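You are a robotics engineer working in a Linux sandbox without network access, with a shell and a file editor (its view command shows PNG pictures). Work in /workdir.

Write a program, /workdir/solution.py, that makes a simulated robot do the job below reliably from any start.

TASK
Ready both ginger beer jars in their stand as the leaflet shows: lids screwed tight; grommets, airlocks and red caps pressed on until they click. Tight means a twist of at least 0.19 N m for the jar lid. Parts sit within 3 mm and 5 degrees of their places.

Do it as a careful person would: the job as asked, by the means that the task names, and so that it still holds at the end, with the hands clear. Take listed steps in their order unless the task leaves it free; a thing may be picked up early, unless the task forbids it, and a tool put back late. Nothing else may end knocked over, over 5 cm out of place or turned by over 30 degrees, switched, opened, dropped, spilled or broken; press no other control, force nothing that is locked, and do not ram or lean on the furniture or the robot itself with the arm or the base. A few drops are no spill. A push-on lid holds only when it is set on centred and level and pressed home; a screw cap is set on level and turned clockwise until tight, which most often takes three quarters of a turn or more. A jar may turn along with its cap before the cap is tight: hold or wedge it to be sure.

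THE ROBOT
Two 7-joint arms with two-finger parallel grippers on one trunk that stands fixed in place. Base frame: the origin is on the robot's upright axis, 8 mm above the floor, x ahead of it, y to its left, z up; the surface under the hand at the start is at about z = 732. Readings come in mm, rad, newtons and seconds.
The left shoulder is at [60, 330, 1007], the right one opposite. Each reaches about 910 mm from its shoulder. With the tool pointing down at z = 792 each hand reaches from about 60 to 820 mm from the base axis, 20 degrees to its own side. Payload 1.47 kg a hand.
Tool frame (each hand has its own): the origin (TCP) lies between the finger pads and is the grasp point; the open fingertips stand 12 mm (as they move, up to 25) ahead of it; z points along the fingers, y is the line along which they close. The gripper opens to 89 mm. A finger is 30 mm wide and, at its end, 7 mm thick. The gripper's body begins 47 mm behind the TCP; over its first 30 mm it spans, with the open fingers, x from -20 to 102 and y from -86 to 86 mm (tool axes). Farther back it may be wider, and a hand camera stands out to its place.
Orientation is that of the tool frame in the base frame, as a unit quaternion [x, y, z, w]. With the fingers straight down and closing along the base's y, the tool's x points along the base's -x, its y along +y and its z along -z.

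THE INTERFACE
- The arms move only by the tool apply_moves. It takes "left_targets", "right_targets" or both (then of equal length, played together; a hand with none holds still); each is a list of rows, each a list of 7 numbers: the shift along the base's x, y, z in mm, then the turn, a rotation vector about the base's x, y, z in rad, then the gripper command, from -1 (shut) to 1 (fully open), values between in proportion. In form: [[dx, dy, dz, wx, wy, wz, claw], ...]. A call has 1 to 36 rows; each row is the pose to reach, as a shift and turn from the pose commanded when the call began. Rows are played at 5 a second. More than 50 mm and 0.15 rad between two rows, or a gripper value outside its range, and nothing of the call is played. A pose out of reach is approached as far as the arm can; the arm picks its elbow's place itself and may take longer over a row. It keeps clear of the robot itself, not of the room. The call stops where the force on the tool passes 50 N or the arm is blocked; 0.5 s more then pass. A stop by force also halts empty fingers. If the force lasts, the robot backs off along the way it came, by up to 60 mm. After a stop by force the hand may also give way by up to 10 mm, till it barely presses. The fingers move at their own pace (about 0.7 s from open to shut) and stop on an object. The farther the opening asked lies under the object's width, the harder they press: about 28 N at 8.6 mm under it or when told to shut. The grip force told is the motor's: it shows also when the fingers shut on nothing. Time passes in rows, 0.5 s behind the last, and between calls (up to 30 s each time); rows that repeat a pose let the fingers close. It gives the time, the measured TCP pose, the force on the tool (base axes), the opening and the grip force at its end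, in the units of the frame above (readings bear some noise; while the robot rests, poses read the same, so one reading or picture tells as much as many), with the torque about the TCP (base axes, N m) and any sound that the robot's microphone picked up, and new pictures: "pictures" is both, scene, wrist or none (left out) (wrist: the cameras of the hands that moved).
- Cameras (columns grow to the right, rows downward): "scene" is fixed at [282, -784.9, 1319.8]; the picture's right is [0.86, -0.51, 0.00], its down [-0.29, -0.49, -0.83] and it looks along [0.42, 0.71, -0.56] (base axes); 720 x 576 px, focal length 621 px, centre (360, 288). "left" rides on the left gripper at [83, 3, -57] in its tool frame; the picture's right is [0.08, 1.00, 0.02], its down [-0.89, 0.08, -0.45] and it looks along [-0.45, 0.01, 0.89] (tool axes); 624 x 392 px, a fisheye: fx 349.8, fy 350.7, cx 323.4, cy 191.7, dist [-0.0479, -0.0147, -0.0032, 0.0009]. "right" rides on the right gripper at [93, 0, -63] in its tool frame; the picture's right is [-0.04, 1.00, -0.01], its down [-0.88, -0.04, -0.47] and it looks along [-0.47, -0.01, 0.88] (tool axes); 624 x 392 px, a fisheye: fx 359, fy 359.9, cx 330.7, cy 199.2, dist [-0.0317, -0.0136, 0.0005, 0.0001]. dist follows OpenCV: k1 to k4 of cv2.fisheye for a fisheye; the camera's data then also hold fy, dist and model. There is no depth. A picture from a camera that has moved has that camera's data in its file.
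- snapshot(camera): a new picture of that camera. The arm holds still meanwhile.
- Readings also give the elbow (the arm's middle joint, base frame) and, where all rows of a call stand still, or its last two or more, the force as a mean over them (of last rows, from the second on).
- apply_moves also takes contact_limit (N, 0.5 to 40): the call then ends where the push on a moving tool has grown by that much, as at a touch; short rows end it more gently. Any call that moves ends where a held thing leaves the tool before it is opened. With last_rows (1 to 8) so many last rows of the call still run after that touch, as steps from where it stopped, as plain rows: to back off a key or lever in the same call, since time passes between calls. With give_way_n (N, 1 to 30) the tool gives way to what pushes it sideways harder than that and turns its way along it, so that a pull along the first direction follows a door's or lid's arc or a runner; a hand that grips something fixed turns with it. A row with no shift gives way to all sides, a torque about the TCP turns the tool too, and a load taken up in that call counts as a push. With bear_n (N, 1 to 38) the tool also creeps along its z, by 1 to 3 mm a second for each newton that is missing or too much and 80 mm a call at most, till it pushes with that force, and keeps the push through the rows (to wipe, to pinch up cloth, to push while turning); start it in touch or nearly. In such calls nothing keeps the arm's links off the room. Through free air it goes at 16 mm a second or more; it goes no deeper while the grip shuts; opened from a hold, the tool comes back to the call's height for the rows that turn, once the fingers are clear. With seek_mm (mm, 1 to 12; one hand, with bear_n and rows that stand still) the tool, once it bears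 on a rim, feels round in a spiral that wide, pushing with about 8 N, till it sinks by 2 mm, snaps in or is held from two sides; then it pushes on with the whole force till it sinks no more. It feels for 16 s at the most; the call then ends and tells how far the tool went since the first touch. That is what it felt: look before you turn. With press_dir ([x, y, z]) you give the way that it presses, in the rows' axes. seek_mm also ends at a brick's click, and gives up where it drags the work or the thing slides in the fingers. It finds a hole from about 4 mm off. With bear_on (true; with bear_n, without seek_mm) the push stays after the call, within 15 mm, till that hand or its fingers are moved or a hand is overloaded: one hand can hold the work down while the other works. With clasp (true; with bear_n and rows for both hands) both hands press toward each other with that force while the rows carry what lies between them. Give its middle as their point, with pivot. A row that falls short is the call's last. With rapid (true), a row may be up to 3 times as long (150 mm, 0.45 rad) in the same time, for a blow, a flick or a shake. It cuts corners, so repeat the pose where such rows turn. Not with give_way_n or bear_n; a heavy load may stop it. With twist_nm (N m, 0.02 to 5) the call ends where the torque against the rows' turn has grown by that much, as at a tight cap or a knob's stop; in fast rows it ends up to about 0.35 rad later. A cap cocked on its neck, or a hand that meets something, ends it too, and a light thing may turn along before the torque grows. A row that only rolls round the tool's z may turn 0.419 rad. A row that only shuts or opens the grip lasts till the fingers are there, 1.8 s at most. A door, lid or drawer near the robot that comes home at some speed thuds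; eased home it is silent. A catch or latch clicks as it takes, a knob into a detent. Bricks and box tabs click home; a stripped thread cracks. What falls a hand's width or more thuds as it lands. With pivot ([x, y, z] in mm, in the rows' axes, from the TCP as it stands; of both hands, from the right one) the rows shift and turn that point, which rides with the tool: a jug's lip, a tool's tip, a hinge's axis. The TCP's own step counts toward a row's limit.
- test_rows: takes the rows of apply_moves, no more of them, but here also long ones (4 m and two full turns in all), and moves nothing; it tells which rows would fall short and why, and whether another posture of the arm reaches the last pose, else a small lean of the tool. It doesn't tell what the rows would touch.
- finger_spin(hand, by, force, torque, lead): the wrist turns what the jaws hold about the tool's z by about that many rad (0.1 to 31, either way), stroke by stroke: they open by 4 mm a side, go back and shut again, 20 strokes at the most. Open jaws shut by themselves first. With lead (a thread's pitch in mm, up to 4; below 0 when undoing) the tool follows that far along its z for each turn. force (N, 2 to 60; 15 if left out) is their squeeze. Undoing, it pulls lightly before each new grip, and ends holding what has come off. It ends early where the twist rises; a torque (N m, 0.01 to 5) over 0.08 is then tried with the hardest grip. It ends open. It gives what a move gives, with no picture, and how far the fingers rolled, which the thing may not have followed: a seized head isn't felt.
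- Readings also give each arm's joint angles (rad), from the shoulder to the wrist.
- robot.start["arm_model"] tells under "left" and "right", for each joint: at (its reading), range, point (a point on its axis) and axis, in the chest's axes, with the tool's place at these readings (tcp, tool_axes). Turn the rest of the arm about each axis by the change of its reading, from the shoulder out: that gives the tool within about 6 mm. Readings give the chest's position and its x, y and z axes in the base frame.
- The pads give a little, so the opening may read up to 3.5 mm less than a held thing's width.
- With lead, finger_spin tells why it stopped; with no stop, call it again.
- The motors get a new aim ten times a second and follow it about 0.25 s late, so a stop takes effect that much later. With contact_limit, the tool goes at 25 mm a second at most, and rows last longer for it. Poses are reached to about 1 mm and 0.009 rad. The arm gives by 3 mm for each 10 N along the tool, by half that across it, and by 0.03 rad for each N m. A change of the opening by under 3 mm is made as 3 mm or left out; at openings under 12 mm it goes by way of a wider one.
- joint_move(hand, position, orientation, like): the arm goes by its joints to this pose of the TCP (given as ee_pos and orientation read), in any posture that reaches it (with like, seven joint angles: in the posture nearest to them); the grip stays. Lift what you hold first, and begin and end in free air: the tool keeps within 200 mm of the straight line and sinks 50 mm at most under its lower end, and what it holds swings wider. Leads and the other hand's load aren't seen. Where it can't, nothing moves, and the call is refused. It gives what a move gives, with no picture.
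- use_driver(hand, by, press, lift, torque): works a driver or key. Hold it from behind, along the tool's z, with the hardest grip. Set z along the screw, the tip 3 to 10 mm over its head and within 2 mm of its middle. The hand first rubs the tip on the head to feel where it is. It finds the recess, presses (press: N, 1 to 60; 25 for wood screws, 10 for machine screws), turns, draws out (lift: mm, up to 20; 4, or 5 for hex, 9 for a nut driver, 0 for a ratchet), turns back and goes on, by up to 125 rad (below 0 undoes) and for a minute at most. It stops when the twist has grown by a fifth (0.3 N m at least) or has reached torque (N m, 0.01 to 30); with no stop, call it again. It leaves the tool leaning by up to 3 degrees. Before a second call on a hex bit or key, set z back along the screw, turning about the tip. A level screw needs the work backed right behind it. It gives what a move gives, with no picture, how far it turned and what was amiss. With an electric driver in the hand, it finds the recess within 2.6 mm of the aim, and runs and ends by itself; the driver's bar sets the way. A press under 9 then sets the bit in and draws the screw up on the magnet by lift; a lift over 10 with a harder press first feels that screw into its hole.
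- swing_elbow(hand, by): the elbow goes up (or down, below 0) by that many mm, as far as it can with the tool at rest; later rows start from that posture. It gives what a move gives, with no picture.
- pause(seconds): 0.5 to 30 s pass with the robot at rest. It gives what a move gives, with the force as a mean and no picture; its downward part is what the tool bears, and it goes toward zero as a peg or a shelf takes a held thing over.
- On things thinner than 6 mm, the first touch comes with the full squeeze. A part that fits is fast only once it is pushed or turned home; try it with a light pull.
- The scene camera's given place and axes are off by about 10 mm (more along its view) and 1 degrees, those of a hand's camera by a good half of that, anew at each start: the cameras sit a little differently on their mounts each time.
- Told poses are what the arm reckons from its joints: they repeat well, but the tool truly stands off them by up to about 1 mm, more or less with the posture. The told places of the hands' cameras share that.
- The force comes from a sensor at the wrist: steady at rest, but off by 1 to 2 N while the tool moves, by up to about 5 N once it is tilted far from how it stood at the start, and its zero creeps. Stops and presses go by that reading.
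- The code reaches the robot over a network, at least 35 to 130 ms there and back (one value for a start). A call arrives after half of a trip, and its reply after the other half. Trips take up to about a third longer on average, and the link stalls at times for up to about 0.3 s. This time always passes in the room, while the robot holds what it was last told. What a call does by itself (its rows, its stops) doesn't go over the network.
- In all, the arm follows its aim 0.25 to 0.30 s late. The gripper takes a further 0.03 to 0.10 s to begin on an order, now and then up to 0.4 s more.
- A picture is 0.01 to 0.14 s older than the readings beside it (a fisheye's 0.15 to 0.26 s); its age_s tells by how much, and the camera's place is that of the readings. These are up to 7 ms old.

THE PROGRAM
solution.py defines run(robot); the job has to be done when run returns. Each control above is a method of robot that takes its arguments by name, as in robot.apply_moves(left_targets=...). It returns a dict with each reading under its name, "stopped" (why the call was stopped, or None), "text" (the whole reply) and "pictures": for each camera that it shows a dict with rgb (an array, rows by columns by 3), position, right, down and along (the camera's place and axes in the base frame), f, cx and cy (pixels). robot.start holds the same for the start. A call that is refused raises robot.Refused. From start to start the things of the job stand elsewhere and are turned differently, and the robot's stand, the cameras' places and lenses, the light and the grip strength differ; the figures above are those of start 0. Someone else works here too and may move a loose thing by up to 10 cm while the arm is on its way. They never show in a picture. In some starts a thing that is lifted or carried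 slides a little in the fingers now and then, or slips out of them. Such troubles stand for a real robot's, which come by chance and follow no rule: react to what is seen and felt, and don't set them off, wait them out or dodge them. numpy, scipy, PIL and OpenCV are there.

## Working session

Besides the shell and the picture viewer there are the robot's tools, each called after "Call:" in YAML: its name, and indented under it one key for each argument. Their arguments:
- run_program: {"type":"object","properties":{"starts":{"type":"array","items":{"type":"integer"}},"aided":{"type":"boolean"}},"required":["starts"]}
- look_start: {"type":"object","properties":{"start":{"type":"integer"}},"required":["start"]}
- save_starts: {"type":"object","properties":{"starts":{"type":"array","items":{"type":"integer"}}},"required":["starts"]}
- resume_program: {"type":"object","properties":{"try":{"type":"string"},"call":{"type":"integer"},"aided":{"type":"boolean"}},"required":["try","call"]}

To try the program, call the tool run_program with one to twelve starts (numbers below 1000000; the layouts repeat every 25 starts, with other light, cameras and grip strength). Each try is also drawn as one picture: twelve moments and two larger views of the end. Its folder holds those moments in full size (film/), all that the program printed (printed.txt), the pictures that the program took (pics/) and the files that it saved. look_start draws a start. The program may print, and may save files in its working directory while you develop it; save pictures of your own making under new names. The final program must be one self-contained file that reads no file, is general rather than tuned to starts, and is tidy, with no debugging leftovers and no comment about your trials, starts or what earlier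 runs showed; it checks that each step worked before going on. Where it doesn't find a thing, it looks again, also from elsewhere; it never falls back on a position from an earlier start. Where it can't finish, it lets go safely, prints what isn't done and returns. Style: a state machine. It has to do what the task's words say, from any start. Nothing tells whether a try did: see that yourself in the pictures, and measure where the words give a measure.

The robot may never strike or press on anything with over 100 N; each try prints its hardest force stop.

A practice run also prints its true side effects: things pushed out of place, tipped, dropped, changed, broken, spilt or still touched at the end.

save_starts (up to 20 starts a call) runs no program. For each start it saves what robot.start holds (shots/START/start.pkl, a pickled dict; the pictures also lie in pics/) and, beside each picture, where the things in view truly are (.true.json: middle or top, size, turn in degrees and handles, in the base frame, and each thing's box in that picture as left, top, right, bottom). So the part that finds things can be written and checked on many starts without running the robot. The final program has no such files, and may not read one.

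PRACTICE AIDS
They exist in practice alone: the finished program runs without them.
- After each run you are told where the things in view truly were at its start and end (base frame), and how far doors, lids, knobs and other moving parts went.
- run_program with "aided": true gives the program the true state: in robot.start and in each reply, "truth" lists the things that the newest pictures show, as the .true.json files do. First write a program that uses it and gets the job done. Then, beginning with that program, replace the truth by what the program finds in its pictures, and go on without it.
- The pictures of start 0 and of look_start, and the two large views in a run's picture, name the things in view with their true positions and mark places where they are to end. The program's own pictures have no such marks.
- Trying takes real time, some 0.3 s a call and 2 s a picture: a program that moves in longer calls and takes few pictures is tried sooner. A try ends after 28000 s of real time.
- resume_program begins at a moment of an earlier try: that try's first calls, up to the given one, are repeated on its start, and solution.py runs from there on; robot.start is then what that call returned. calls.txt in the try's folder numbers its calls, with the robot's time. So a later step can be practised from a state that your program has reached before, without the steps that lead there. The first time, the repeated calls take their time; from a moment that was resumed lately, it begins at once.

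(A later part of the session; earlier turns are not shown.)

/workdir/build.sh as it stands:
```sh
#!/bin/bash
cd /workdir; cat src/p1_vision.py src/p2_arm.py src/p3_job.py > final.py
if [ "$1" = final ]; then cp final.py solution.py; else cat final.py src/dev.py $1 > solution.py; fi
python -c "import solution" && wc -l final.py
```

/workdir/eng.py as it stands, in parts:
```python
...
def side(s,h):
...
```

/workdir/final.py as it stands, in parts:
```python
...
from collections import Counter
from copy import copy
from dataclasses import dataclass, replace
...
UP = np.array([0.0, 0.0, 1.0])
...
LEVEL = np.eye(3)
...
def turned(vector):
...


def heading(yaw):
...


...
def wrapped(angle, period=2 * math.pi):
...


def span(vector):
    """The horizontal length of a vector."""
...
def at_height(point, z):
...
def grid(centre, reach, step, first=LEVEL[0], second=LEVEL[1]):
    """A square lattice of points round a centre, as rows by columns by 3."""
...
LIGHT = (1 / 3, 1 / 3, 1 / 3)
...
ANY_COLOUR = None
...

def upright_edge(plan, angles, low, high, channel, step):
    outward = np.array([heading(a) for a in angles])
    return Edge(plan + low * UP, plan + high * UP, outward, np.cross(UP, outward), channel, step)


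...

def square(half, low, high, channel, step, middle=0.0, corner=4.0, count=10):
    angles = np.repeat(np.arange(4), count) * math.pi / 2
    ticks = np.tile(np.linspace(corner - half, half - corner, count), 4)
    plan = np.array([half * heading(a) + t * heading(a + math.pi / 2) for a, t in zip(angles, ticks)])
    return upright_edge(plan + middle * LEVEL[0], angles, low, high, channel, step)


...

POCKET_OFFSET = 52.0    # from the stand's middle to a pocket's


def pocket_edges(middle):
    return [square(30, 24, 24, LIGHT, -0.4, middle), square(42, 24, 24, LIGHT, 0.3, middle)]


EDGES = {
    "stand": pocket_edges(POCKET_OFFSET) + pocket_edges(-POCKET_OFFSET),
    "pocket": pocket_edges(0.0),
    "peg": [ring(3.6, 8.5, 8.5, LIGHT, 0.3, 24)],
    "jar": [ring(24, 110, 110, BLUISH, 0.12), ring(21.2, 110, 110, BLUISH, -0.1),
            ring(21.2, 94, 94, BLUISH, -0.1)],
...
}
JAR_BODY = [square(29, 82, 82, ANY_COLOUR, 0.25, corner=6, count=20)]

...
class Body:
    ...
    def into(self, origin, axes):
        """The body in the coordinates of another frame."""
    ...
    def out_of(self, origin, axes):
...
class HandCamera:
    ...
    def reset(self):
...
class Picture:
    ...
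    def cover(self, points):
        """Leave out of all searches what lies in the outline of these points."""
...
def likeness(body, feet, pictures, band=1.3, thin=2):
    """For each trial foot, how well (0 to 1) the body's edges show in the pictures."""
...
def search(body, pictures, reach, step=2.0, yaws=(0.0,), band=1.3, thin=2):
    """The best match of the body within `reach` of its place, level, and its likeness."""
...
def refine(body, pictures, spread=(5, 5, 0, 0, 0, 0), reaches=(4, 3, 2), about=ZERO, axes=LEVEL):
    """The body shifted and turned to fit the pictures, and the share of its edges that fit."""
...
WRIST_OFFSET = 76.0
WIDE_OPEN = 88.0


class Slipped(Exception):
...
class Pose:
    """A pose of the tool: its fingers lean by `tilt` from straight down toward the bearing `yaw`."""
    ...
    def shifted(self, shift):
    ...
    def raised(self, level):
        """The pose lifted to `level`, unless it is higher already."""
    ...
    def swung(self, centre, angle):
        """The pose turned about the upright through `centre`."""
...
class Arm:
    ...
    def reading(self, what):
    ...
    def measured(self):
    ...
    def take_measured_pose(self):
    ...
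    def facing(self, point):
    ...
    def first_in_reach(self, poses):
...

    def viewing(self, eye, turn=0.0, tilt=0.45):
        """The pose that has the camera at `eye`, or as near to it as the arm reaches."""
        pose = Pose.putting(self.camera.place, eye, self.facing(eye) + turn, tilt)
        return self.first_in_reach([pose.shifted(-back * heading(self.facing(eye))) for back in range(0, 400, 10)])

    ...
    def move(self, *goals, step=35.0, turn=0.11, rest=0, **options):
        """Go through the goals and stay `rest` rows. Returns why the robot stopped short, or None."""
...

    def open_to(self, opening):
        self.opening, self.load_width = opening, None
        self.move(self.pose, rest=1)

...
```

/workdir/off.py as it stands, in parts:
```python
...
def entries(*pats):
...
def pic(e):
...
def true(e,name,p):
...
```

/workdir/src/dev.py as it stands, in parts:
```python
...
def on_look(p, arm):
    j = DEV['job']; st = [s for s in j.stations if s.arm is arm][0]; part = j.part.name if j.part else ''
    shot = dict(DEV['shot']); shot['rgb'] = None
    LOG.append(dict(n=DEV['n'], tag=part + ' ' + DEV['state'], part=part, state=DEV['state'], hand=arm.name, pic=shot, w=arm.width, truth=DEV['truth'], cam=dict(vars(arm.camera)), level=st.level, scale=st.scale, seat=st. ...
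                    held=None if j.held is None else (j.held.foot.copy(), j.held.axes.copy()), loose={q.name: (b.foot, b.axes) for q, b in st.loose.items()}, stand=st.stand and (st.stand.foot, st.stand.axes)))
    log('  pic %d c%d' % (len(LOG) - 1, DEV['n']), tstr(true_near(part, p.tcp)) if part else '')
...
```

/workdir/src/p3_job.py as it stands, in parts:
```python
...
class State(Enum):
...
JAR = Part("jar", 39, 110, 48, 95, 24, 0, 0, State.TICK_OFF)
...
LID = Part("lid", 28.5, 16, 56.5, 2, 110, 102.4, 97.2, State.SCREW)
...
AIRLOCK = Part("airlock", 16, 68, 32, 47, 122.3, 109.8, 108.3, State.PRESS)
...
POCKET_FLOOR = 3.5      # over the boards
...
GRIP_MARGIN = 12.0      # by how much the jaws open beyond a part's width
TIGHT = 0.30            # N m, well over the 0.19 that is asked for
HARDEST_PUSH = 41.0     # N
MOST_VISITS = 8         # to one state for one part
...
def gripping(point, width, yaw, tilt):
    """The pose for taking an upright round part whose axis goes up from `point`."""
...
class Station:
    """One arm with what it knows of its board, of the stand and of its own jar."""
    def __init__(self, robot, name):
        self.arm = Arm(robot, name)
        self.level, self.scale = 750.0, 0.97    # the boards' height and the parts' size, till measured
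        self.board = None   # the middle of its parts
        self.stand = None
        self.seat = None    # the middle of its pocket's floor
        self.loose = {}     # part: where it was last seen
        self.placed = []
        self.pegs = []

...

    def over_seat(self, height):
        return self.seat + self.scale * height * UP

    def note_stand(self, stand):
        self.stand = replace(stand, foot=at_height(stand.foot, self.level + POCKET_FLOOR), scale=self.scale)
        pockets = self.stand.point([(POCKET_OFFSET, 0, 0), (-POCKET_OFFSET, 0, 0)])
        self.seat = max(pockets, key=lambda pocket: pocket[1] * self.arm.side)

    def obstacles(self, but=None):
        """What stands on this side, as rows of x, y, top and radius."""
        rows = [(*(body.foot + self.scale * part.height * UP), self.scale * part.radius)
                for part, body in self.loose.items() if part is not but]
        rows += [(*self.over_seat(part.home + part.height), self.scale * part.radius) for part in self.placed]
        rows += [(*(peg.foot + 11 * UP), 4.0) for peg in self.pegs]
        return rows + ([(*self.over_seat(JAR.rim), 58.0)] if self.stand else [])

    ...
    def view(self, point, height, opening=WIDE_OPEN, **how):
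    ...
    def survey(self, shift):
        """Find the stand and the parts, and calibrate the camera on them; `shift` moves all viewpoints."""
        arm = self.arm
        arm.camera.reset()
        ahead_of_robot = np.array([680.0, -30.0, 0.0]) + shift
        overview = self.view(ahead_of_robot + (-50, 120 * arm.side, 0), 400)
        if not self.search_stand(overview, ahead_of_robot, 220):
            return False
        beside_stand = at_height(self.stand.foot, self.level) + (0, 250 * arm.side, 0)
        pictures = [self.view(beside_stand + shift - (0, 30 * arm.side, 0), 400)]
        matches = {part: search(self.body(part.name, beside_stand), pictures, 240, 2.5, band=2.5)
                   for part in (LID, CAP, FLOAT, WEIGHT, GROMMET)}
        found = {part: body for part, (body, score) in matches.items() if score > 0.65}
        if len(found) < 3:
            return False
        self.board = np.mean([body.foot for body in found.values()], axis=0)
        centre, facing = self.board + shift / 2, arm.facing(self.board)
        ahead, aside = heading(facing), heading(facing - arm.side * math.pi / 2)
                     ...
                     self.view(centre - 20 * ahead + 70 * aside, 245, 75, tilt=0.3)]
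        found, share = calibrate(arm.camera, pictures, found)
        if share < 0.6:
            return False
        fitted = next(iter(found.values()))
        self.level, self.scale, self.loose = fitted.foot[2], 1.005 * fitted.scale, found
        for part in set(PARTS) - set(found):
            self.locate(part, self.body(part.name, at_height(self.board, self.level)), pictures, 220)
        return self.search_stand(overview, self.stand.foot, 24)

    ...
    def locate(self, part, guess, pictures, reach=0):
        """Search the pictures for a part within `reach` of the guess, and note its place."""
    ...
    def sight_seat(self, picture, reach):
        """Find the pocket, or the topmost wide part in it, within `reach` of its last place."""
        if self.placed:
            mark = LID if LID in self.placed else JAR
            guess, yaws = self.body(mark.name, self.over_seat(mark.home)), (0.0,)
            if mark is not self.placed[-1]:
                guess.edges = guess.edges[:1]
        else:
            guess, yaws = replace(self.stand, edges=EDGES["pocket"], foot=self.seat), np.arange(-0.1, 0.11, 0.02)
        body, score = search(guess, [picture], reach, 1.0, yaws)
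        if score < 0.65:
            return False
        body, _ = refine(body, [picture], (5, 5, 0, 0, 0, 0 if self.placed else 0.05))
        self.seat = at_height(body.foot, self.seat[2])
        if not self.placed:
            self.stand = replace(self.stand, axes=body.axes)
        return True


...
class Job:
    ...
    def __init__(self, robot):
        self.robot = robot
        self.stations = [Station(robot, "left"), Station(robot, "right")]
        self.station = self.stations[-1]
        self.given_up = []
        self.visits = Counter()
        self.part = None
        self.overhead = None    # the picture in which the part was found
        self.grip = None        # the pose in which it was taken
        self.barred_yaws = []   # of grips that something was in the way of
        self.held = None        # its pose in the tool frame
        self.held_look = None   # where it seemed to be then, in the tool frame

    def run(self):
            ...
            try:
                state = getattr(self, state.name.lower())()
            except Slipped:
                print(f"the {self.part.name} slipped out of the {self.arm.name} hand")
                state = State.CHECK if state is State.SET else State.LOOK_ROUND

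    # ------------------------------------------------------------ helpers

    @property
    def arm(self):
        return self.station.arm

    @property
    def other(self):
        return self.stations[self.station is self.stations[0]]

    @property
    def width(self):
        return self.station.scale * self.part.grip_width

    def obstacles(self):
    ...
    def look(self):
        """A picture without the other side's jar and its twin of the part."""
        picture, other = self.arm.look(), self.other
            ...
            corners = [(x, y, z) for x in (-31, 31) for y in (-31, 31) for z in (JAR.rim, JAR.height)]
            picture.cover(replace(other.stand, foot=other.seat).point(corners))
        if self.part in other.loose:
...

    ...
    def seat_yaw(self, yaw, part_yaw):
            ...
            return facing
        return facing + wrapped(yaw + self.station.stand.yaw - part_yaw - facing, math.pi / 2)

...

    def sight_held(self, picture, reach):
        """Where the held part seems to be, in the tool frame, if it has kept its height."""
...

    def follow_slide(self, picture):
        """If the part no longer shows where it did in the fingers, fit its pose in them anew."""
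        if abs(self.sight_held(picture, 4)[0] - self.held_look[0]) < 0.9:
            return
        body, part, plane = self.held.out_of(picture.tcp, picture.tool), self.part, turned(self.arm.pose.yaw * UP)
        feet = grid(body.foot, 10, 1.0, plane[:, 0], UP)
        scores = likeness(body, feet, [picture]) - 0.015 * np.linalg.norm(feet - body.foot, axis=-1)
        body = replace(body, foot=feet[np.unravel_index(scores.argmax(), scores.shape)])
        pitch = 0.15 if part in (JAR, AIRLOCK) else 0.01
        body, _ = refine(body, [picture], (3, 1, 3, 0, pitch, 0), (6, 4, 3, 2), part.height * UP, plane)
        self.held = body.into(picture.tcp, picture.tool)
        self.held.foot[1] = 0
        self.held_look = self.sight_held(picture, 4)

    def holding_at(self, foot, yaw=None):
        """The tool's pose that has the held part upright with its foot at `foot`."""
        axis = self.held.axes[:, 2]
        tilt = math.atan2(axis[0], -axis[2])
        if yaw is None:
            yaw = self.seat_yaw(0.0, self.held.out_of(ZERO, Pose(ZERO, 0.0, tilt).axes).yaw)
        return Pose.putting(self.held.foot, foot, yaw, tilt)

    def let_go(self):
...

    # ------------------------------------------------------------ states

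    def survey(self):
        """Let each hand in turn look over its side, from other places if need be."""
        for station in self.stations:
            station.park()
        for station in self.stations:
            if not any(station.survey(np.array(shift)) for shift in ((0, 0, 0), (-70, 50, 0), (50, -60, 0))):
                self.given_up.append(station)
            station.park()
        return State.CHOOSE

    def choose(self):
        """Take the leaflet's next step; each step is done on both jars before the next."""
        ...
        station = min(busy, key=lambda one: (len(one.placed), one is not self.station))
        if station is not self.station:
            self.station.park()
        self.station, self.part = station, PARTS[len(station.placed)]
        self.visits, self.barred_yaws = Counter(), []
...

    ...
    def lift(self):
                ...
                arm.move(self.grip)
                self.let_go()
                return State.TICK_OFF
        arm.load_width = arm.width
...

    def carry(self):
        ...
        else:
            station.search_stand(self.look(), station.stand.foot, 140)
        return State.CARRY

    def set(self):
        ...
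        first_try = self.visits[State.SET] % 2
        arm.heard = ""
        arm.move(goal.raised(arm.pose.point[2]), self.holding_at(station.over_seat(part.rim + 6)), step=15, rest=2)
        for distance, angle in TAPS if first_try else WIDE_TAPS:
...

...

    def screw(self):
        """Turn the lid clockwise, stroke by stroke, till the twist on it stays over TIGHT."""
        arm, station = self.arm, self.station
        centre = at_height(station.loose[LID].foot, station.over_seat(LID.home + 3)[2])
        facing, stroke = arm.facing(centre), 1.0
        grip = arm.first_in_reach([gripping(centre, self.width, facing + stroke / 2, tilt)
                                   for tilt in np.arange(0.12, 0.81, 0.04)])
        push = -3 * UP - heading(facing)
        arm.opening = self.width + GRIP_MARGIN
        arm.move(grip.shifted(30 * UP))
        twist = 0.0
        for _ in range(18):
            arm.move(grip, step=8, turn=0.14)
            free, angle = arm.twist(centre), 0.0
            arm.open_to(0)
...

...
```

```bash
cd /workdir && cat > ed.py <<'E'
import re
class Src:
    def __init__(s,p): s.p='/workdir/src/'+p; s.s=open(s.p).read()
    def rep(s,a,b):
        assert s.s.count(a)==1,(s.s.count(a),a); s.s=s.s.replace(a,b); s.save()
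    def fn(s,name,new,nth=0):
        m=list(re.finditer(r'^( *)def %s\(.*\n(?:(?:\1 +.*)?\n)*'%name,s.s,re.M))[nth]
        body=m[0]; tail=body[len(body.rstrip('\n')):]
        s.s=s.s[:m.start()]+(new.strip('\n')+tail if new else '')+s.s[m.end():]; s.save()
    def save(s): open(s.p,'w').write(s.s)
E
python - <<'E'
from ed import Src
v,a,j=Src('p1_vision.py'),Src('p2_arm.py'),Src('p3_job.py')
v.fn('pocket_edges','')
v.rep('''POCKET_OFFSET = 52.0    # from the stand's middle to a pocket's


EDGES''','EDGES')
v.rep('''    "stand": pocket_edges(POCKET_OFFSET) + pocket_edges(-POCKET_OFFSET),
    "pocket": pocket_edges(0.0),
''','''    "pocket": [square(30, 24, 24, LIGHT, -0.4), square(42, 24, 24, LIGHT, 0.3)],
''')
v.rep("step, middle=0.0, corner","step, corner"); v.rep("plan + middle * LEVEL[0], angles","plan, angles")
v.rep('''JAR_BODY = [square(29, 82, 82, ANY_COLOUR, 0.25, corner=6, count=20)]''','''JAR_BODY = [square(29, 82, 82, ANY_COLOUR, 0.25, corner=6, count=20),
            square(28.5, 0, 82, ANY_COLOUR, 0.25, corner=6, count=20)]''')
a.rep('''WIDE_OPEN = 88.0
''','''WIDE_OPEN = 88.0
REST_JOINTS = [0.0, -0.68, 0.0, 2.53, 0.0, 1.1, 0.0]
''')
a.rep('''    def viewing(self''','''    def leaning_out(self, pose):
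        """The pose with the fingers leaning forward as far as it takes to reach it."""
        return self.first_in_reach([replace(pose, tilt=pose.tilt + more) for more in np.arange(0, 0.7, 0.04)])

    def viewing(self''')
a.rep('''    def open_to(self''','''    def rest(self):
        """Draw back to the shoulder, into the posture with the elbow straight up. True if it got there."""
        rest = Pose(self.shoulder + (330, 0, 15), 0.0, 0.2)
        if self.move(rest) or np.abs(self.reading("joint angles") - REST_JOINTS).max() > 0.15:
            with suppress(self.robot.Refused):
                self.reply = self.robot.joint_move(hand=self.name, position=rest.point.tolist(), like=REST_JOINTS,
                                                   orientation=Rotation.from_matrix(rest.axes).as_quat().tolist())
                self.pose = rest
                self.take_measured_pose()
        return span(self.measured.point - rest.point) < 50

    def open_to(self''')
v.rep("from copy import copy","from contextlib import suppress\nfrom copy import copy")

j.rep('''        self.stand = None
        self.seat = None    # the middle of its pocket's floor
''','''        self.pocket = None
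''')
j.rep('''    def over_seat(self, height):''','''    @property
    def seat(self):
        """The middle of the pocket's floor."""
        return self.pocket.foot

    def over_seat(self, height):''')
j.fn('note_stand','')
j.rep("58.0)] if self.stand else [])","58.0)] if self.pocket else [])")
j.fn('park','')
j.rep('''        ahead_of_robot = np.array([680.0, -30.0, 0.0]) + shift
        overview = self.view(ahead_of_robot + (-50, 120 * arm.side, 0), 400)
        if not self.search_stand(overview, ahead_of_robot, 220):
            return False
        beside_stand = at_height(self.stand.foot, self.level) + (0, 250 * arm.side, 0)
''','''        ahead_of_robot = np.array([690.0, 0.0, 0.0]) + shift
        overview = self.view(ahead_of_robot + (-60, 70 * arm.side, 0), 400, turn=0.35 * arm.side, tilt=0.65)
        if not self.search_stand(overview, ahead_of_robot, 250):
            return False
        beside_stand = at_height(self.seat, self.level) + (0, 200 * arm.side, 0)
''')
j.rep("return self.search_stand(overview, self.stand.foot, 24)","return self.search_stand(overview, self.seat, 130)")
j.fn('search_stand','''
    def search_stand(self, picture, centre, reach, empty_pockets=2):
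        """Find the stand's empty pockets, and note the one on this side."""
        picture, pockets = copy(picture), []
        picture.clear = picture.clear.copy()
        guess = self.body("pocket", at_height(centre, self.level + POCKET_FLOOR))
        for _ in range(empty_pockets):
            guess, score = search(guess, [picture], reach, 3, np.arange(0, math.pi / 2, 0.1), 3, 3)
            if score < 0.7:
                return False
            pockets.append(refine(guess, [picture], (3, 3, 0, 0, 0, 0.05))[0])
            picture.cover(guess.point(1.1 * guess.edges[1].high))
            reach = 120
        self.pocket = max(pockets, key=lambda pocket: pocket.foot[1] * self.arm.side)
        return True
''')
j.rep("guess, yaws = replace(self.stand, edges=EDGES[\"pocket\"], foot=self.seat), np","guess, yaws = self.pocket, np")
j.rep('''        self.seat = at_height(body.foot, self.seat[2])
        if not self.placed:
            self.stand = replace(self.stand, axes=body.axes)
''','''        self.pocket = replace(self.pocket, foot=at_height(body.foot, self.seat[2])) if self.placed else body
''')
j.fn('travel','''
    def aloft(self, pose):
        """The pose raised till the empty hand is above all that stands on the bench."""
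        level = max([self.station.level + JAR.height] + [top for _, _, top, _ in self.obstacles()]) + 45
        return self.arm.leaning_out(pose.raised(level))

    def travel(self, goal, opening):
        arm = self.arm
        risen = self.aloft(arm.pose)
        if risen.point[2] > arm.pose.point[2] + 1:
            arm.move(risen)
        arm.opening = opening
        arm.move(self.aloft(goal), rest=2)

    def park(self):
        """Take the hand out of the other's way. True if it got there."""
        self.arm.move(self.aloft(self.arm.pose))
        return self.arm.rest()
''')
j.rep("replace(other.stand, foot=other.seat).point(corners)","other.pocket.point(corners)")
j.rep("self.station.stand.yaw","self.station.pocket.yaw")
j.fn('survey','''
    def survey(self):
        """Let each hand in turn look over its side, from other places if need be."""
        for station in self.stations:
            station.arm.rest()
        for station in self.stations:
            if not any(station.survey(np.array(shift)) for shift in ((0, 0, 0), (-70, 50, 0), (50, -60, 0))):
                self.given_up.append(station)
            station.arm.rest()
        return State.CHOOSE
''',1)
j.rep('''        if station is not self.station:
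            self.station.park()
''','''        if station is not self.station and not self.park():
            return State.FINISH
''')
j.rep('''        self.station.park()
        for station''','''        self.park()
        for station''')
j.rep("station.search_stand(self.look(), station.stand.foot, 140)","station.search_stand(self.look(), station.seat, 150, 1 if self.other.placed else 2)")
j.fn('sight_held','''
    def sight_held(self, picture):
        """How far ahead of its reckoned place the held part shows, and the share of its edges that fit."""
        body = self.held.out_of(picture.tcp, picture.tool)
        fitted, share = refine(body, [picture], reaches=(7, 4, 2))
        return (fitted.foot - body.foot) @ heading(self.arm.pose.yaw), share
''')
j.fn('follow_slide','''
    def follow_slide(self, picture):
        """If the part has slid in the fingers, fit its pose in them anew."""
        part, plane = self.part, turned(self.arm.pose.yaw * UP)
        body, top = self.held.out_of(picture.tcp, picture.tool), part.height * UP
        ahead, share = self.sight_held(picture)
        if abs(ahead) > 1.1 or share < 0.4:
            feet = grid(body.foot, 8, 1.0, plane[:, 0], UP).reshape(-1, 3)
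            scores = likeness(body, feet, [picture], band=0.8) - 0.02 * np.linalg.norm(feet - body.foot, axis=1)
            pitch = 0.1 if part in (JAR, AIRLOCK) else 0.01
            slid, share = refine(replace(body, foot=feet[scores.argmax()]), [picture], (2, 0.5, 2, 0, pitch, 0),
                                 (6, 4, 3, 2), top, plane)
            body = slid if share > 0.5 else body
        if part is JAR:
            body, _ = search(replace(body, edges=JAR_BODY), [picture], 0, yaws=np.radians(np.arange(-9, 10)),
                             band=0.8, thin=1)
            body, _ = refine(replace(body, edges=EDGES["jar"] + JAR_BODY), [picture], (1, 1, 1, 0.02, 0.02, 0.05),
                             (4, 3, 2, 2), top, plane)
        self.held = replace(body.into(picture.tcp, picture.tool), edges=self.held.edges)
''')
j.rep('''        self.held_look = self.sight_held(picture, 4)
        if abs(self.held_look[0] - self.held.foot[0]) > 0.9:
            self.held.foot = self.held_look * (1, 0, 1)
        if span(body.foot - self.station.seat) < 10 and self.part.fastening is State.PRESS:''','''        pushed, share = self.sight_held(picture)
        if abs(pushed) > 0.9 and share > 0.5:
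            self.held.foot += pushed * heading(arm.pose.yaw) @ picture.tool
        if span(body.foot - self.station.seat) < 10 and self.part.fastening is not State.TICK_OFF:''')
j.rep('''                self.let_go()
                return State.TICK_OFF''','''                self.let_go()
                return State.SCREW if self.part is LID else State.TICK_OFF''')
j.rep('''        self.held_look = None   # where it seemed to be then, in the tool frame
''','''        self.lid_turn = 0.0     # how far the lid has been turned since it was set on
''')
j.rep('''        arm.heard = ""
''','''        arm.heard, self.lid_turn = "", 0.0
''')
j.fn('screw','''
    def screw(self):
        """Turn the lid clockwise, stroke by stroke, till it is tight; undo one that binds too soon."""
        arm = self.arm
        arm.opening = self.width + GRIP_MARGIN
        arm.move(arm.leaning_out(self.lid_grip(0.0).shifted(30 * UP)))
        if not any(self.turn_lid(1) for _ in range(20)):
            return State.FIND
        if self.lid_turn > LEAST_LID_TURN:
            return State.TICK_OFF
        for _ in range(math.ceil(self.lid_turn / STROKE) + 1):
            self.turn_lid(-1)
        return State.FIND
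''')
j.rep('''    # ------------------------------------------------------------ states
''','''    def lid_grip(self, turn):
        arm, station = self.arm, self.station
        point = at_height(station.loose[LID].foot, station.over_seat(LID.home + 3)[2])
        return arm.first_in_reach([gripping(point, self.width, arm.facing(point) + turn, tilt)
                                   for tilt in np.arange(0.12, 0.81, 0.04)])

    def turn_lid(self, sense):
        """One stroke, clockwise if `sense` is 1, with a light push. True if the lid stands a twist of TIGHT."""
        arm, centre, grip = self.arm, self.station.loose[LID].foot, self.lid_grip(sense * STROKE / 2)
        push = -3 * UP - heading(arm.facing(centre))
        if arm.move(grip, step=8, turn=0.14):
            return False
        free, angle, twist = arm.twist(centre), 0.0, 0.0
        arm.open_to(0)
        while angle < STROKE and twist < TIGHT and abs(arm.width - self.width) < 5:
            angle += 0.25 if twist < 0.09 else 0.05
            if arm.move(grip.swung(centre, -sense * angle).shifted(push), turn=0.09):
                break
            twist = arm.twist(centre) - free
        self.lid_turn += sense * angle
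        arm.move(grip.swung(centre, -sense * angle))
        arm.open_to(self.width + GRIP_MARGIN)
        return twist >= TIGHT

    # ------------------------------------------------------------ states
''')
j.rep('''HARDEST_PUSH''' + ''' = 41.0''','''STROKE = 1.0            # of the wrist, in turning a lid
LEAST_LID_TURN = 2.5    # a lid that binds sooner sits askew
HARDEST_PUSH = 41.0''')
d=Src('dev.py'); d.rep("seat=st.seat,","seat=st.pocket and st.seat,"); d.rep("stand=st.stand and (st.stand.foot, st.stand.axes)","pocket=st.pocket and (st.pocket.foot, st.pocket.axes)")
E
./build.sh; cat > a10.py <<'E'
from off import *
import final
class A: side=1
out=[]
for e in entries('013','014'):
    if e['state']=='survey' and (e['i']==0 or e['hand']!=prev['hand']):
        P=pic(e); P.camera.reset(); st=Station.__new__(Station); st.arm=A(); A.side=1 if e['hand']=='left' else -1; st.level,st.scale=750,.97
        t=true(e,'stand',P.eye); sc=[]; o=final.search
        def s(*a,**k): r=o(*a,**k); sc.append('%.2f'%r[1]); return r
        final.search=s; ok=st.search_stand(P,np.array([690.,0,0]),250); final.search=o
        tp=max((np.array(t['centre'])+k*50*heading(math.radians(t['yaw'])) for k in(1,-1)),key=lambda p:p[1]*A.side)
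        out.append('%s %s %s'%(e['id'][3:],'/'.join(sc),'%.0f'%span(st.seat-tp) if ok else 'FAIL'))
    prev=e
print('; '.join(out))
# jar yaw at find/grasp with the new body model
E=list(entries('013','014')); Y=[]
for i,e in enumerate(E[:-1]):
    if e['part']=='jar' and e['state']=='find' and E[i+1]['state']=='grasp':
        st=Station.__new__(Station); st.scale=e['scale']; st.loose={}; P=[pic(E[i+1]),pic(e)]; t=true(e,'jar',P[1].eye)
        st.locate(JAR,st.body('jar',at_height(t['centre'],e['level'])),P); b=st.loose[JAR]; Y.append([math.degrees(wrapped(b.yaw-math.radians(t['yaw']),math.pi/2)),span(b.foot-t['centre'])])
Y=np.array(Y); print(Y.std(0).round(2).tolist(),abs(Y).max(0))
E
time python a10.py
```

```text
1211 final.py
s1:0 1.00/0.99 4; s1:6 0.99/0.99 8; s10:0 0.98/0.98 5; s10:6 1.00/0.98 7; s2:0 0.93/0.92 4; s2:6 0.99/0.98 3; s4:0 0.94/0.82 4; s4:6 0.74/0.70 FAIL; s7:0 0.95/0.82 2; s7:6 0.99/0.84 8; s9:0 0.88/0.84 0; s9:6 0.99/0.79 11; s12:0 0.85/0.82 10; s12:3 0.98/0.95 8; s14:0 0.94/0.86 7; s14:6 0.94/0.94 4; s16:0 0.98/0.95 9; s16:6 0.99/0.99 7; s17:0 1.00/0.43 FAIL; s17:6 0.98/0.89 2; s19:0 1.00/0.99 2; s19:6 0.97/0.97 11; s20:0 1.00/0.78 9; s20:6 0.96/0.95 6; s21:0 0.99/0.99 5; s21:6 0.98/0.90 4; s22:0 0.84/0.66 FAIL; s22:3 0.81/0.81 4; s24:0 1.00/1.00 9; s24:6 1.00/1.00 2; s29:0 0.96/0.86 2; s29:6 1.00/1.00 6; s34:0 1.00/0.96 1; s34:6 1.00/0.77 8; s6:0 0.99/0.96 7; s6:6 0.99/0.99 1
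[0.37, 0.53] [0.8 2.1]
real	2m14.950s
user	1m39.648s
sys	0m0.520s
```

```bash
cd /workdir && python - <<'E'
from ed import Src
j=Src('p3_job.py'); j.rep("if score < 0.7:","if score < 0.58:"); j.rep("""        if score < 0.65:
            return False
        body, _ = refine(body, [picture], (5, 5""","""        if score < 0.58:
            return False
        body, _ = refine(body, [picture], (5, 5""")
E
./build.sh; python -m pyflakes final.py 2>&1 | head
```

```text
1211 final.py
python3.13: No module named pyflakes
```

Call:
run_program:
  starts: [12,19,20,21,22,34,30,33]
  aided: true

```text
start 12: the program ran to its end; ended at 865 s after 543 calls; force stops 0; side effects: none; picture: runs/015_start12/film.png
truly, at the start (base frame, mm): jar stand middle [693.0, -73.0, 767.0], turned -99.0 degrees; starter jar middle [756.0, 125.0, 813.0], turned -25.0 degrees; glass weight middle [684.0, 100.0, 769.0], turned 153.0 degrees; airlock float middle [707.0, 215.0, 773.0], turned 23.0 degrees; starter jar middle [727.0, -279.0, 813.0], turned 158.0 degrees; glass weight middle [653.0, -228.0, 769.0], turned 138.0 degrees; airlock float middle [645.0, -313.0, 773.0], turned 166.0 degrees; jar lid middle [607.0, 127.0, 766.0], turned 171.0 degrees; grommet middle [609.0, 230.0, 765.0], turned -119.0 degrees; airlock middle [791.0, 234.0, 792.0], turned -166.0 degrees; dust cap middle [730.0, 255.0, 764.0], turned 79.0 degrees; jar lid middle [585.0, -214.0, 766.0], turned 75.0 degrees; grommet middle [532.0, -322.0, 765.0], turned -79.0 degrees; airlock middle [715.0, -349.0, 792.0], turned -151.0 degrees; dust cap middle [633.0, -413.0, 764.0], turned 90.0 degrees; parts board middle [693.0, 205.0, 759.0], turned -97.0 degrees
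truly, at the end (base frame, mm): jar stand middle [693.0, -73.0, 767.0], turned -99.0 degrees; starter jar middle [702.0, -21.0, 817.0], turned -10.0 degrees; glass weight middle [703.0, -20.0, 856.0], turned 142.0 degrees; airlock float middle [701.0, -21.0, 920.0], turned 3.0 degrees; starter jar middle [684.0, -125.0, 817.0], turned 171.0 degrees; glass weight middle [684.0, -126.0, 856.0], turned 145.0 degrees; airlock float middle [685.0, -124.0, 920.0], turned -177.0 degrees; jar lid middle [702.0, -21.0, 868.0], turned 30.0 degrees; grommet middle [702.0, -21.0, 878.0], turned -139.0 degrees; airlock middle [702.0, -21.0, 906.0], turned 173.0 degrees; dust cap middle [702.0, -21.0, 938.0], turned 56.0 degrees; jar lid middle [684.0, -125.0, 868.0], turned -36.0 degrees; grommet middle [684.0, -125.0, 878.0], turned -66.0 degrees; airlock middle [684.0, -125.0, 906.0], turned -130.0 degrees; dust cap middle [684.0, -125.0, 938.0], turned 123.0 degrees; parts board middle [646.0, -317.0, 759.0], turned -99.0 degrees
the cap slipped out of the right hand
left jar: ready
right jar: ready

start 19: the program ran to its end; ended at 869 s after 541 calls; force stops 0; side effects: none; picture: runs/015_start19/film.png
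truly, at the start (base frame, mm): jar stand middle [690.0, 6.0, 765.0], turned -84.0 degrees; starter jar middle [735.0, 192.0, 808.0], turned 92.0 degrees; glass weight middle [676.0, 148.0, 766.0], turned -62.0 degrees; airlock float middle [667.0, 227.0, 770.0], turned 106.0 degrees; starter jar middle [759.0, -154.0, 808.0], turned -107.0 degrees; glass weight middle [677.0, -186.0, 766.0], turned 118.0 degrees; airlock float middle [699.0, -224.0, 770.0], turned -156.0 degrees; jar lid middle [569.0, 164.0, 764.0], turned 70.0 degrees; grommet middle [583.0, 252.0, 763.0], turned -37.0 degrees; airlock middle [735.0, 303.0, 788.0], turned -168.0 degrees; dust cap middle [651.0, 333.0, 762.0], turned 77.0 degrees; jar lid middle [586.0, -211.0, 764.0], turned 54.0 degrees; grommet middle [593.0, -272.0, 763.0], turned 29.0 degrees; airlock middle [762.0, -244.0, 788.0], turned 84.0 degrees; dust cap middle [723.0, -293.0, 762.0], turned 73.0 degrees; parts board middle [662.0, 239.0, 757.0], turned -78.0 degrees
truly, at the end (base frame, mm): jar stand middle [690.0, 6.0, 765.0], turned -84.0 degrees; starter jar middle [685.0, 55.0, 812.0], turned 94.0 degrees; glass weight middle [684.0, 55.0, 848.0], turned -72.0 degrees; starter jar middle [695.0, -43.0, 812.0], turned -86.0 degrees; glass weight middle [694.0, -44.0, 848.0], turned 127.0 degrees; airlock float middle [694.0, -43.0, 908.0], turned -143.0 degrees; jar lid middle [685.0, 55.0, 859.0], turned -43.0 degrees; grommet middle [685.0, 55.0, 869.0], turned -47.0 degrees; airlock middle [685.0, 55.0, 895.0], turned 171.0 degrees; dust cap middle [685.0, 55.0, 924.0], turned 53.0 degrees; jar lid middle [695.0, -43.0, 859.0], turned -13.0 degrees; grommet middle [695.0, -43.0, 869.0], turned 51.0 degrees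; airlock middle [695.0, -43.0, 895.0], turned 101.0 degrees; dust cap middle [695.0, -43.0, 924.0], turned 94.0 degrees; parts board middle [662.0, 239.0, 757.0], turned -78.0 degrees; parts board middle [689.0, -243.0, 757.0], turned -82.0 degrees
left jar: ready
right jar: ready

start 20: the program ran to its end; ended at 1323 s after 789 calls; force stops 0; side effects: none; picture: runs/015_start20/film.png
truly, at the start (base frame, mm): jar stand middle [702.0, -144.0, 755.0], turned -114.0 degrees; starter jar middle [794.0, -4.0, 799.0], turned -156.0 degrees; glass weight middle [667.0, 21.0, 757.0], turned 115.0 degrees; airlock float middle [721.0, 98.0, 761.0], turned -159.0 degrees; starter jar middle [726.0, -363.0, 799.0], turned -126.0 degrees; glass weight middle [651.0, -337.0, 757.0], turned 118.0 degrees; airlock float middle [635.0, -409.0, 761.0], turned 161.0 degrees; jar lid middle [592.0, 37.0, 754.0], turned -33.0 degrees; grommet middle [619.0, 101.0, 754.0], turned -156.0 degrees; airlock middle [801.0, 118.0, 779.0], turned -28.0 degrees; dust cap middle [716.0, 186.0, 753.0], turned 98.0 degrees; jar lid middle [577.0, -309.0, 754.0], turned 7.0 degrees; grommet middle [534.0, -407.0, 754.0], turned -108.0 degrees; airlock middle [691.0, -431.0, 779.0], turned -86.0 degrees; dust cap middle [615.0, -496.0, 753.0], turned 43.0 degrees; parts board middle [627.0, -394.0, 748.0], turned -105.0 degrees
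truly, at the end (base frame, mm): jar stand middle [701.0, -144.0, 755.0], turned -114.0 degrees; starter jar middle [721.0, -99.0, 803.0], turned 156.0 degrees; glass weight middle [721.0, -98.0, 838.0], turned 81.0 degrees; airlock float middle [733.0, -223.0, 751.0], turned 64.0 degrees; starter jar middle [681.0, -189.0, 803.0], turned -116.0 degrees; glass weight middle [681.0, -190.0, 838.0], turned 133.0 degrees; airlock float middle [681.0, -189.0, 899.0], turned -177.0 degrees; jar lid middle [721.0, -99.0, 850.0], turned -159.0 degrees; grommet middle [850.0, -135.0, 752.0], turned 29.0 degrees; airlock middle [838.0, -112.0, 752.0], turned 29.0 degrees; dust cap middle [860.0, -183.0, 755.0], turned 82.0 degrees; jar lid middle [681.0, -189.0, 850.0], turned -109.0 degrees; grommet middle [681.0, -189.0, 859.0], turned -139.0 degrees; airlock middle [681.0, -189.0, 885.0], turned -63.0 degrees; dust cap middle [681.0, -189.0, 914.0], turned 72.0 degrees; parts board middle [627.0, -394.0, 748.0], turned -105.0 degrees
the float slipped out of the left hand
left jar: not done: cap
right jar: ready

start 21: the program ran to its end; ended at 896 s after 517 calls; force stops 0; side effects: none; picture: runs/015_start21/film.png
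truly, at the start (base frame, mm): jar stand middle [705.0, 67.0, 761.0], turned -86.0 degrees; starter jar middle [734.0, 263.0, 807.0], turned 145.0 degrees; glass weight middle [641.0, 284.0, 763.0], turned 29.0 degrees; airlock float middle [646.0, 328.0, 767.0], turned 96.0 degrees; starter jar middle [759.0, -98.0, 807.0], turned -142.0 degrees; glass weight middle [694.0, -119.0, 763.0], turned -57.0 degrees; airlock float middle [701.0, -175.0, 767.0], turned -51.0 degrees; jar lid middle [579.0, 277.0, 760.0], turned -96.0 degrees; grommet middle [553.0, 336.0, 759.0], turned -77.0 degrees; airlock middle [727.0, 350.0, 786.0], turned 174.0 degrees; dust cap middle [650.0, 422.0, 758.0], turned 160.0 degrees; jar lid middle [576.0, -133.0, 760.0], turned 85.0 degrees; grommet middle [599.0, -194.0, 759.0], turned -135.0 degrees; airlock middle [802.0, -220.0, 786.0], turned 36.0 degrees; dust cap middle [720.0, -248.0, 758.0], turned 13.0 degrees; parts board middle [701.0, -182.0, 753.0], turned -81.0 degrees
truly, at the end (base frame, mm): jar stand middle [705.0, 67.0, 761.0], turned -86.0 degrees; starter jar middle [547.0, 126.0, 771.0], turned 82.0 degrees; glass weight middle [641.0, 284.0, 763.0], turned 29.0 degrees; airlock float middle [646.0, 328.0, 767.0], turned 96.0 degrees; starter jar middle [710.0, 15.0, 811.0], turned -176.0 degrees; glass weight middle [711.0, 15.0, 849.0], turned -50.0 degrees; airlock float middle [650.0, -132.0, 762.0], turned -67.0 degrees; jar lid middle [579.0, 277.0, 760.0], turned -96.0 degrees; grommet middle [553.0, 336.0, 759.0], turned -77.0 degrees; airlock middle [727.0, 350.0, 786.0], turned 174.0 degrees; dust cap middle [650.0, 422.0, 758.0], turned 160.0 degrees; jar lid middle [710.0, 15.0, 861.0], turned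 -103.0 degrees; grommet middle [710.0, 15.0, 871.0], turned -82.0 degrees; airlock middle [710.0, 15.0, 899.0], turned 57.0 degrees; dust cap middle [720.0, -248.0, 758.0], turned 13.0 degrees; parts board middle [653.0, 342.0, 753.0], turned -89.0 degrees
the jar slipped out of the left hand
the float slipped out of the right hand
left jar: not done: jar, weight, lid, grommet, airlock, float, cap
right jar: not done: float, cap

start 22: the program ran to its end; ended at 879 s after 570 calls; force stops 0; side effects: none; picture: runs/015_start22/film.png
truly, at the start (base frame, mm): jar stand middle [715.0, 86.0, 760.0], turned -57.0 degrees; starter jar middle [725.0, 302.0, 802.0], turned 21.0 degrees; glass weight middle [620.0, 282.0, 761.0], turned -99.0 degrees; airlock float middle [651.0, 332.0, 765.0], turned 65.0 degrees; starter jar middle [786.0, -91.0, 802.0], turned -152.0 degrees; glass weight middle [699.0, -136.0, 761.0], turned -57.0 degrees; airlock float middle [715.0, -207.0, 765.0], turned 137.0 degrees; jar lid middle [543.0, 281.0, 759.0], turned 53.0 degrees; grommet middle [567.0, 327.0, 758.0], turned -45.0 degrees; airlock middle [709.0, 385.0, 783.0], turned -122.0 degrees; dust cap middle [655.0, 414.0, 757.0], turned 137.0 degrees; jar lid middle [600.0, -131.0, 759.0], turned 126.0 degrees; grommet middle [624.0, -232.0, 758.0], turned 8.0 degrees; airlock middle [781.0, -192.0, 783.0], turned 163.0 degrees; dust cap middle [758.0, -247.0, 757.0], turned 179.0 degrees; parts board middle [632.0, 334.0, 753.0], turned -83.0 degrees
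truly, at the end (base frame, mm): jar stand middle [714.0, 86.0, 760.0], turned -57.0 degrees; starter jar middle [688.0, 126.0, 806.0], turned 31.0 degrees; airlock float middle [688.0, 126.0, 900.0], turned 46.0 degrees; starter jar middle [740.0, 45.0, 806.0], turned -149.0 degrees; glass weight middle [739.0, 45.0, 841.0], turned -42.0 degrees; jar lid middle [688.0, 126.0, 852.0], turned 90.0 degrees; grommet middle [688.0, 126.0, 861.0], turned -39.0 degrees; airlock middle [688.0, 126.0, 887.0], turned -144.0 degrees; dust cap middle [688.0, 126.0, 915.0], turned 111.0 degrees; jar lid middle [740.0, 45.0, 852.0], turned -153.0 degrees; grommet middle [740.0, 45.0, 861.0], turned 7.0 degrees; airlock middle [740.0, 45.0, 887.0], turned -179.0 degrees; dust cap middle [740.0, 45.0, 915.0], turned -159.0 degrees; parts board middle [632.0, 334.0, 753.0], turned -83.0 degrees; parts board middle [712.0, -184.0, 753.0], turned -79.0 degrees
left jar: ready
right jar: ready

start 34: the program ran to its end; ended at 1114 s after 711 calls; force stops 0; side effects: gb bell0 was dropped, not set down; picture: runs/015_start34/film.png
truly, at the start (base frame, mm): jar stand middle [744.0, 130.0, 755.0], turned -85.0 degrees; starter jar middle [717.0, 309.0, 801.0], turned 52.0 degrees; glass weight middle [621.0, 299.0, 757.0], turned 174.0 degrees; airlock float middle [644.0, 341.0, 761.0], turned 141.0 degrees; starter jar middle [789.0, -53.0, 801.0], turned 34.0 degrees; glass weight middle [721.0, -87.0, 757.0], turned 127.0 degrees; airlock float middle [728.0, -139.0, 761.0], turned 140.0 degrees; jar lid middle [517.0, 286.0, 755.0], turned -152.0 degrees; grommet middle [556.0, 363.0, 754.0], turned -20.0 degrees; airlock middle [728.0, 375.0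, 780.0], turned 96.0 degrees; dust cap middle [646.0, 431.0, 753.0], turned 162.0 degrees; jar lid middle [617.0, -78.0, 755.0], turned 143.0 degrees; grommet middle [644.0, -184.0, 754.0], turned -3.0 degrees; airlock middle [830.0, -120.0, 780.0], turned 25.0 degrees; dust cap middle [789.0, -199.0, 753.0], turned 132.0 degrees; parts board middle [629.0, 363.0, 748.0], turned -88.0 degrees
truly, at the end (base frame, mm): jar stand middle [744.0, 131.0, 755.0], turned -85.0 degrees; starter jar middle [740.0, 181.0, 804.0], turned 5.0 degrees; airlock float middle [601.0, 286.0, 756.0], turned 116.0 degrees; starter jar middle [748.0, 80.0, 804.0], turned 3.0 degrees; glass weight middle [749.0, 81.0, 842.0], turned 133.0 degrees; jar lid middle [740.0, 181.0, 854.0], turned -9.0 degrees; grommet middle [740.0, 181.0, 863.0], turned 11.0 degrees; airlock middle [740.0, 181.0, 890.0], turned 80.0 degrees; dust cap middle [646.0, 431.0, 753.0], turned 162.0 degrees; jar lid middle [748.0, 80.0, 854.0], turned -59.0 degrees; grommet middle [748.0, 80.0, 863.0], turned 8.0 degrees; airlock middle [748.0, 80.0, 890.0], turned 41.0 degrees; dust cap middle [748.0, 80.0, 920.0], turned 155.0 degrees; parts board middle [629.0, 363.0, 748.0], turned -88.0 degrees
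the float slipped out of the left hand
the float slipped out of the left hand
left jar: not done: float, cap
right jar: ready

start 30: the program ran to its end; ended at 947 s after 607 calls; force stops 0; side effects: none; picture: runs/015_start30/film.png
truly, at the start (base frame, mm): jar stand middle [686.0, -51.0, 754.0], turned -89.0 degrees; starter jar middle [793.0, 137.0, 797.0], turned -83.0 degrees; glass weight middle [709.0, 144.0, 756.0], turned 32.0 degrees; airlock float middle [690.0, 190.0, 760.0], turned -157.0 degrees; starter jar middle [787.0, -257.0, 797.0], turned 130.0 degrees; glass weight middle [702.0, -209.0, 756.0], turned -117.0 degrees; airlock float middle [694.0, -297.0, 760.0], turned -108.0 degrees; jar lid middle [598.0, 131.0, 753.0], turned -16.0 degrees; grommet middle [580.0, 210.0, 753.0], turned 179.0 degrees; airlock middle [763.0, 224.0, 777.0], turned 3.0 degrees; dust cap middle [702.0, 275.0, 751.0], turned 69.0 degrees; jar lid middle [637.0, -227.0, 753.0], turned 133.0 degrees; grommet middle [607.0, -277.0, 753.0], turned 150.0 degrees; airlock middle [790.0, -348.0, 777.0], turned -103.0 degrees; dust cap middle [721.0, -375.0, 751.0], turned -100.0 degrees; parts board middle [701.0, -292.0, 747.0], turned -96.0 degrees
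truly, at the end (base frame, mm): jar stand middle [686.0, -51.0, 754.0], turned -89.0 degrees; starter jar middle [685.0, -3.0, 800.0], turned -91.0 degrees; glass weight middle [684.0, -2.0, 836.0], turned 19.0 degrees; starter jar middle [687.0, -99.0, 800.0], turned 179.0 degrees; glass weight middle [687.0, -101.0, 836.0], turned -106.0 degrees; airlock float middle [686.0, -98.0, 894.0], turned -90.0 degrees; jar lid middle [685.0, -3.0, 847.0], turned 86.0 degrees; grommet middle [685.0, -3.0, 856.0], turned 166.0 degrees; airlock middle [685.0, -3.0, 881.0], turned -16.0 degrees; dust cap middle [685.0, -3.0, 910.0], turned 46.0 degrees; jar lid middle [687.0, -99.0, 847.0], turned -106.0 degrees; grommet middle [687.0, -99.0, 856.0], turned -148.0 degrees; airlock middle [687.0, -99.0, 881.0], turned -82.0 degrees; dust cap middle [687.0, -99.0, 910.0], turned -77.0 degrees; parts board middle [701.0, -292.0, 747.0], turned -96.0 degrees; parts board middle [687.0, 200.0, 747.0], turned -78.0 degrees
the jar slipped out of the left hand
the float slipped out of the left hand
left jar: ready
right jar: ready

start 33: the program ran to its end; ended at 862 s after 571 calls; force stops 0; side effects: none; picture: runs/015_start33/film.png
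truly, at the start (base frame, mm): jar stand middle [707.0, 66.0, 769.0], turned -90.0 degrees; starter jar middle [725.0, 274.0, 816.0], turned -71.0 degrees; glass weight middle [647.0, 252.0, 771.0], turned 104.0 degrees; airlock float middle [648.0, 340.0, 775.0], turned 60.0 degrees; starter jar middle [784.0, -94.0, 816.0], turned 39.0 degrees; glass weight middle [687.0, -87.0, 771.0], turned 60.0 degrees; airlock float middle [704.0, -207.0, 775.0], turned -116.0 degrees; jar lid middle [527.0, 254.0, 768.0], turned 76.0 degrees; grommet middle [532.0, 363.0, 768.0], turned 137.0 degrees; airlock middle [713.0, 338.0, 795.0], turned 82.0 degrees; dust cap middle [660.0, 402.0, 766.0], turned -33.0 degrees; jar lid middle [589.0, -100.0, 768.0], turned -88.0 degrees; grommet middle [599.0, -181.0, 768.0], turned -38.0 degrees; airlock middle [771.0, -227.0, 795.0], turned -36.0 degrees; dust cap middle [716.0, -285.0, 766.0], turned 109.0 degrees; parts board middle [631.0, 328.0, 762.0], turned -90.0 degrees
truly, at the end (base frame, mm): jar stand middle [707.0, 66.0, 769.0], turned -90.0 degrees; starter jar middle [707.0, 120.0, 820.0], turned -92.0 degrees; glass weight middle [706.0, 121.0, 859.0], turned 92.0 degrees; airlock float middle [708.0, 120.0, 924.0], turned 41.0 degrees; starter jar middle [707.0, 13.0, 820.0], turned 88.0 degrees; glass weight middle [707.0, 14.0, 859.0], turned 70.0 degrees; airlock float middle [707.0, 13.0, 924.0], turned -100.0 degrees; jar lid middle [707.0, 120.0, 872.0], turned -104.0 degrees; grommet middle [707.0, 120.0, 882.0], turned 151.0 degrees; airlock middle [707.0, 120.0, 910.0], turned 64.0 degrees; dust cap middle [707.0, 120.0, 942.0], turned -59.0 degrees; jar lid middle [707.0, 13.0, 872.0], turned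 106.0 degrees; grommet middle [707.0, 13.0, 882.0], turned -84.0 degrees; airlock middle [707.0, 13.0, 910.0], turned -16.0 degrees; dust cap middle [707.0, 13.0, 942.0], turned 132.0 degrees; parts board middle [631.0, 328.0, 762.0], turned -90.0 degrees
left jar: ready
right jar: ready
```

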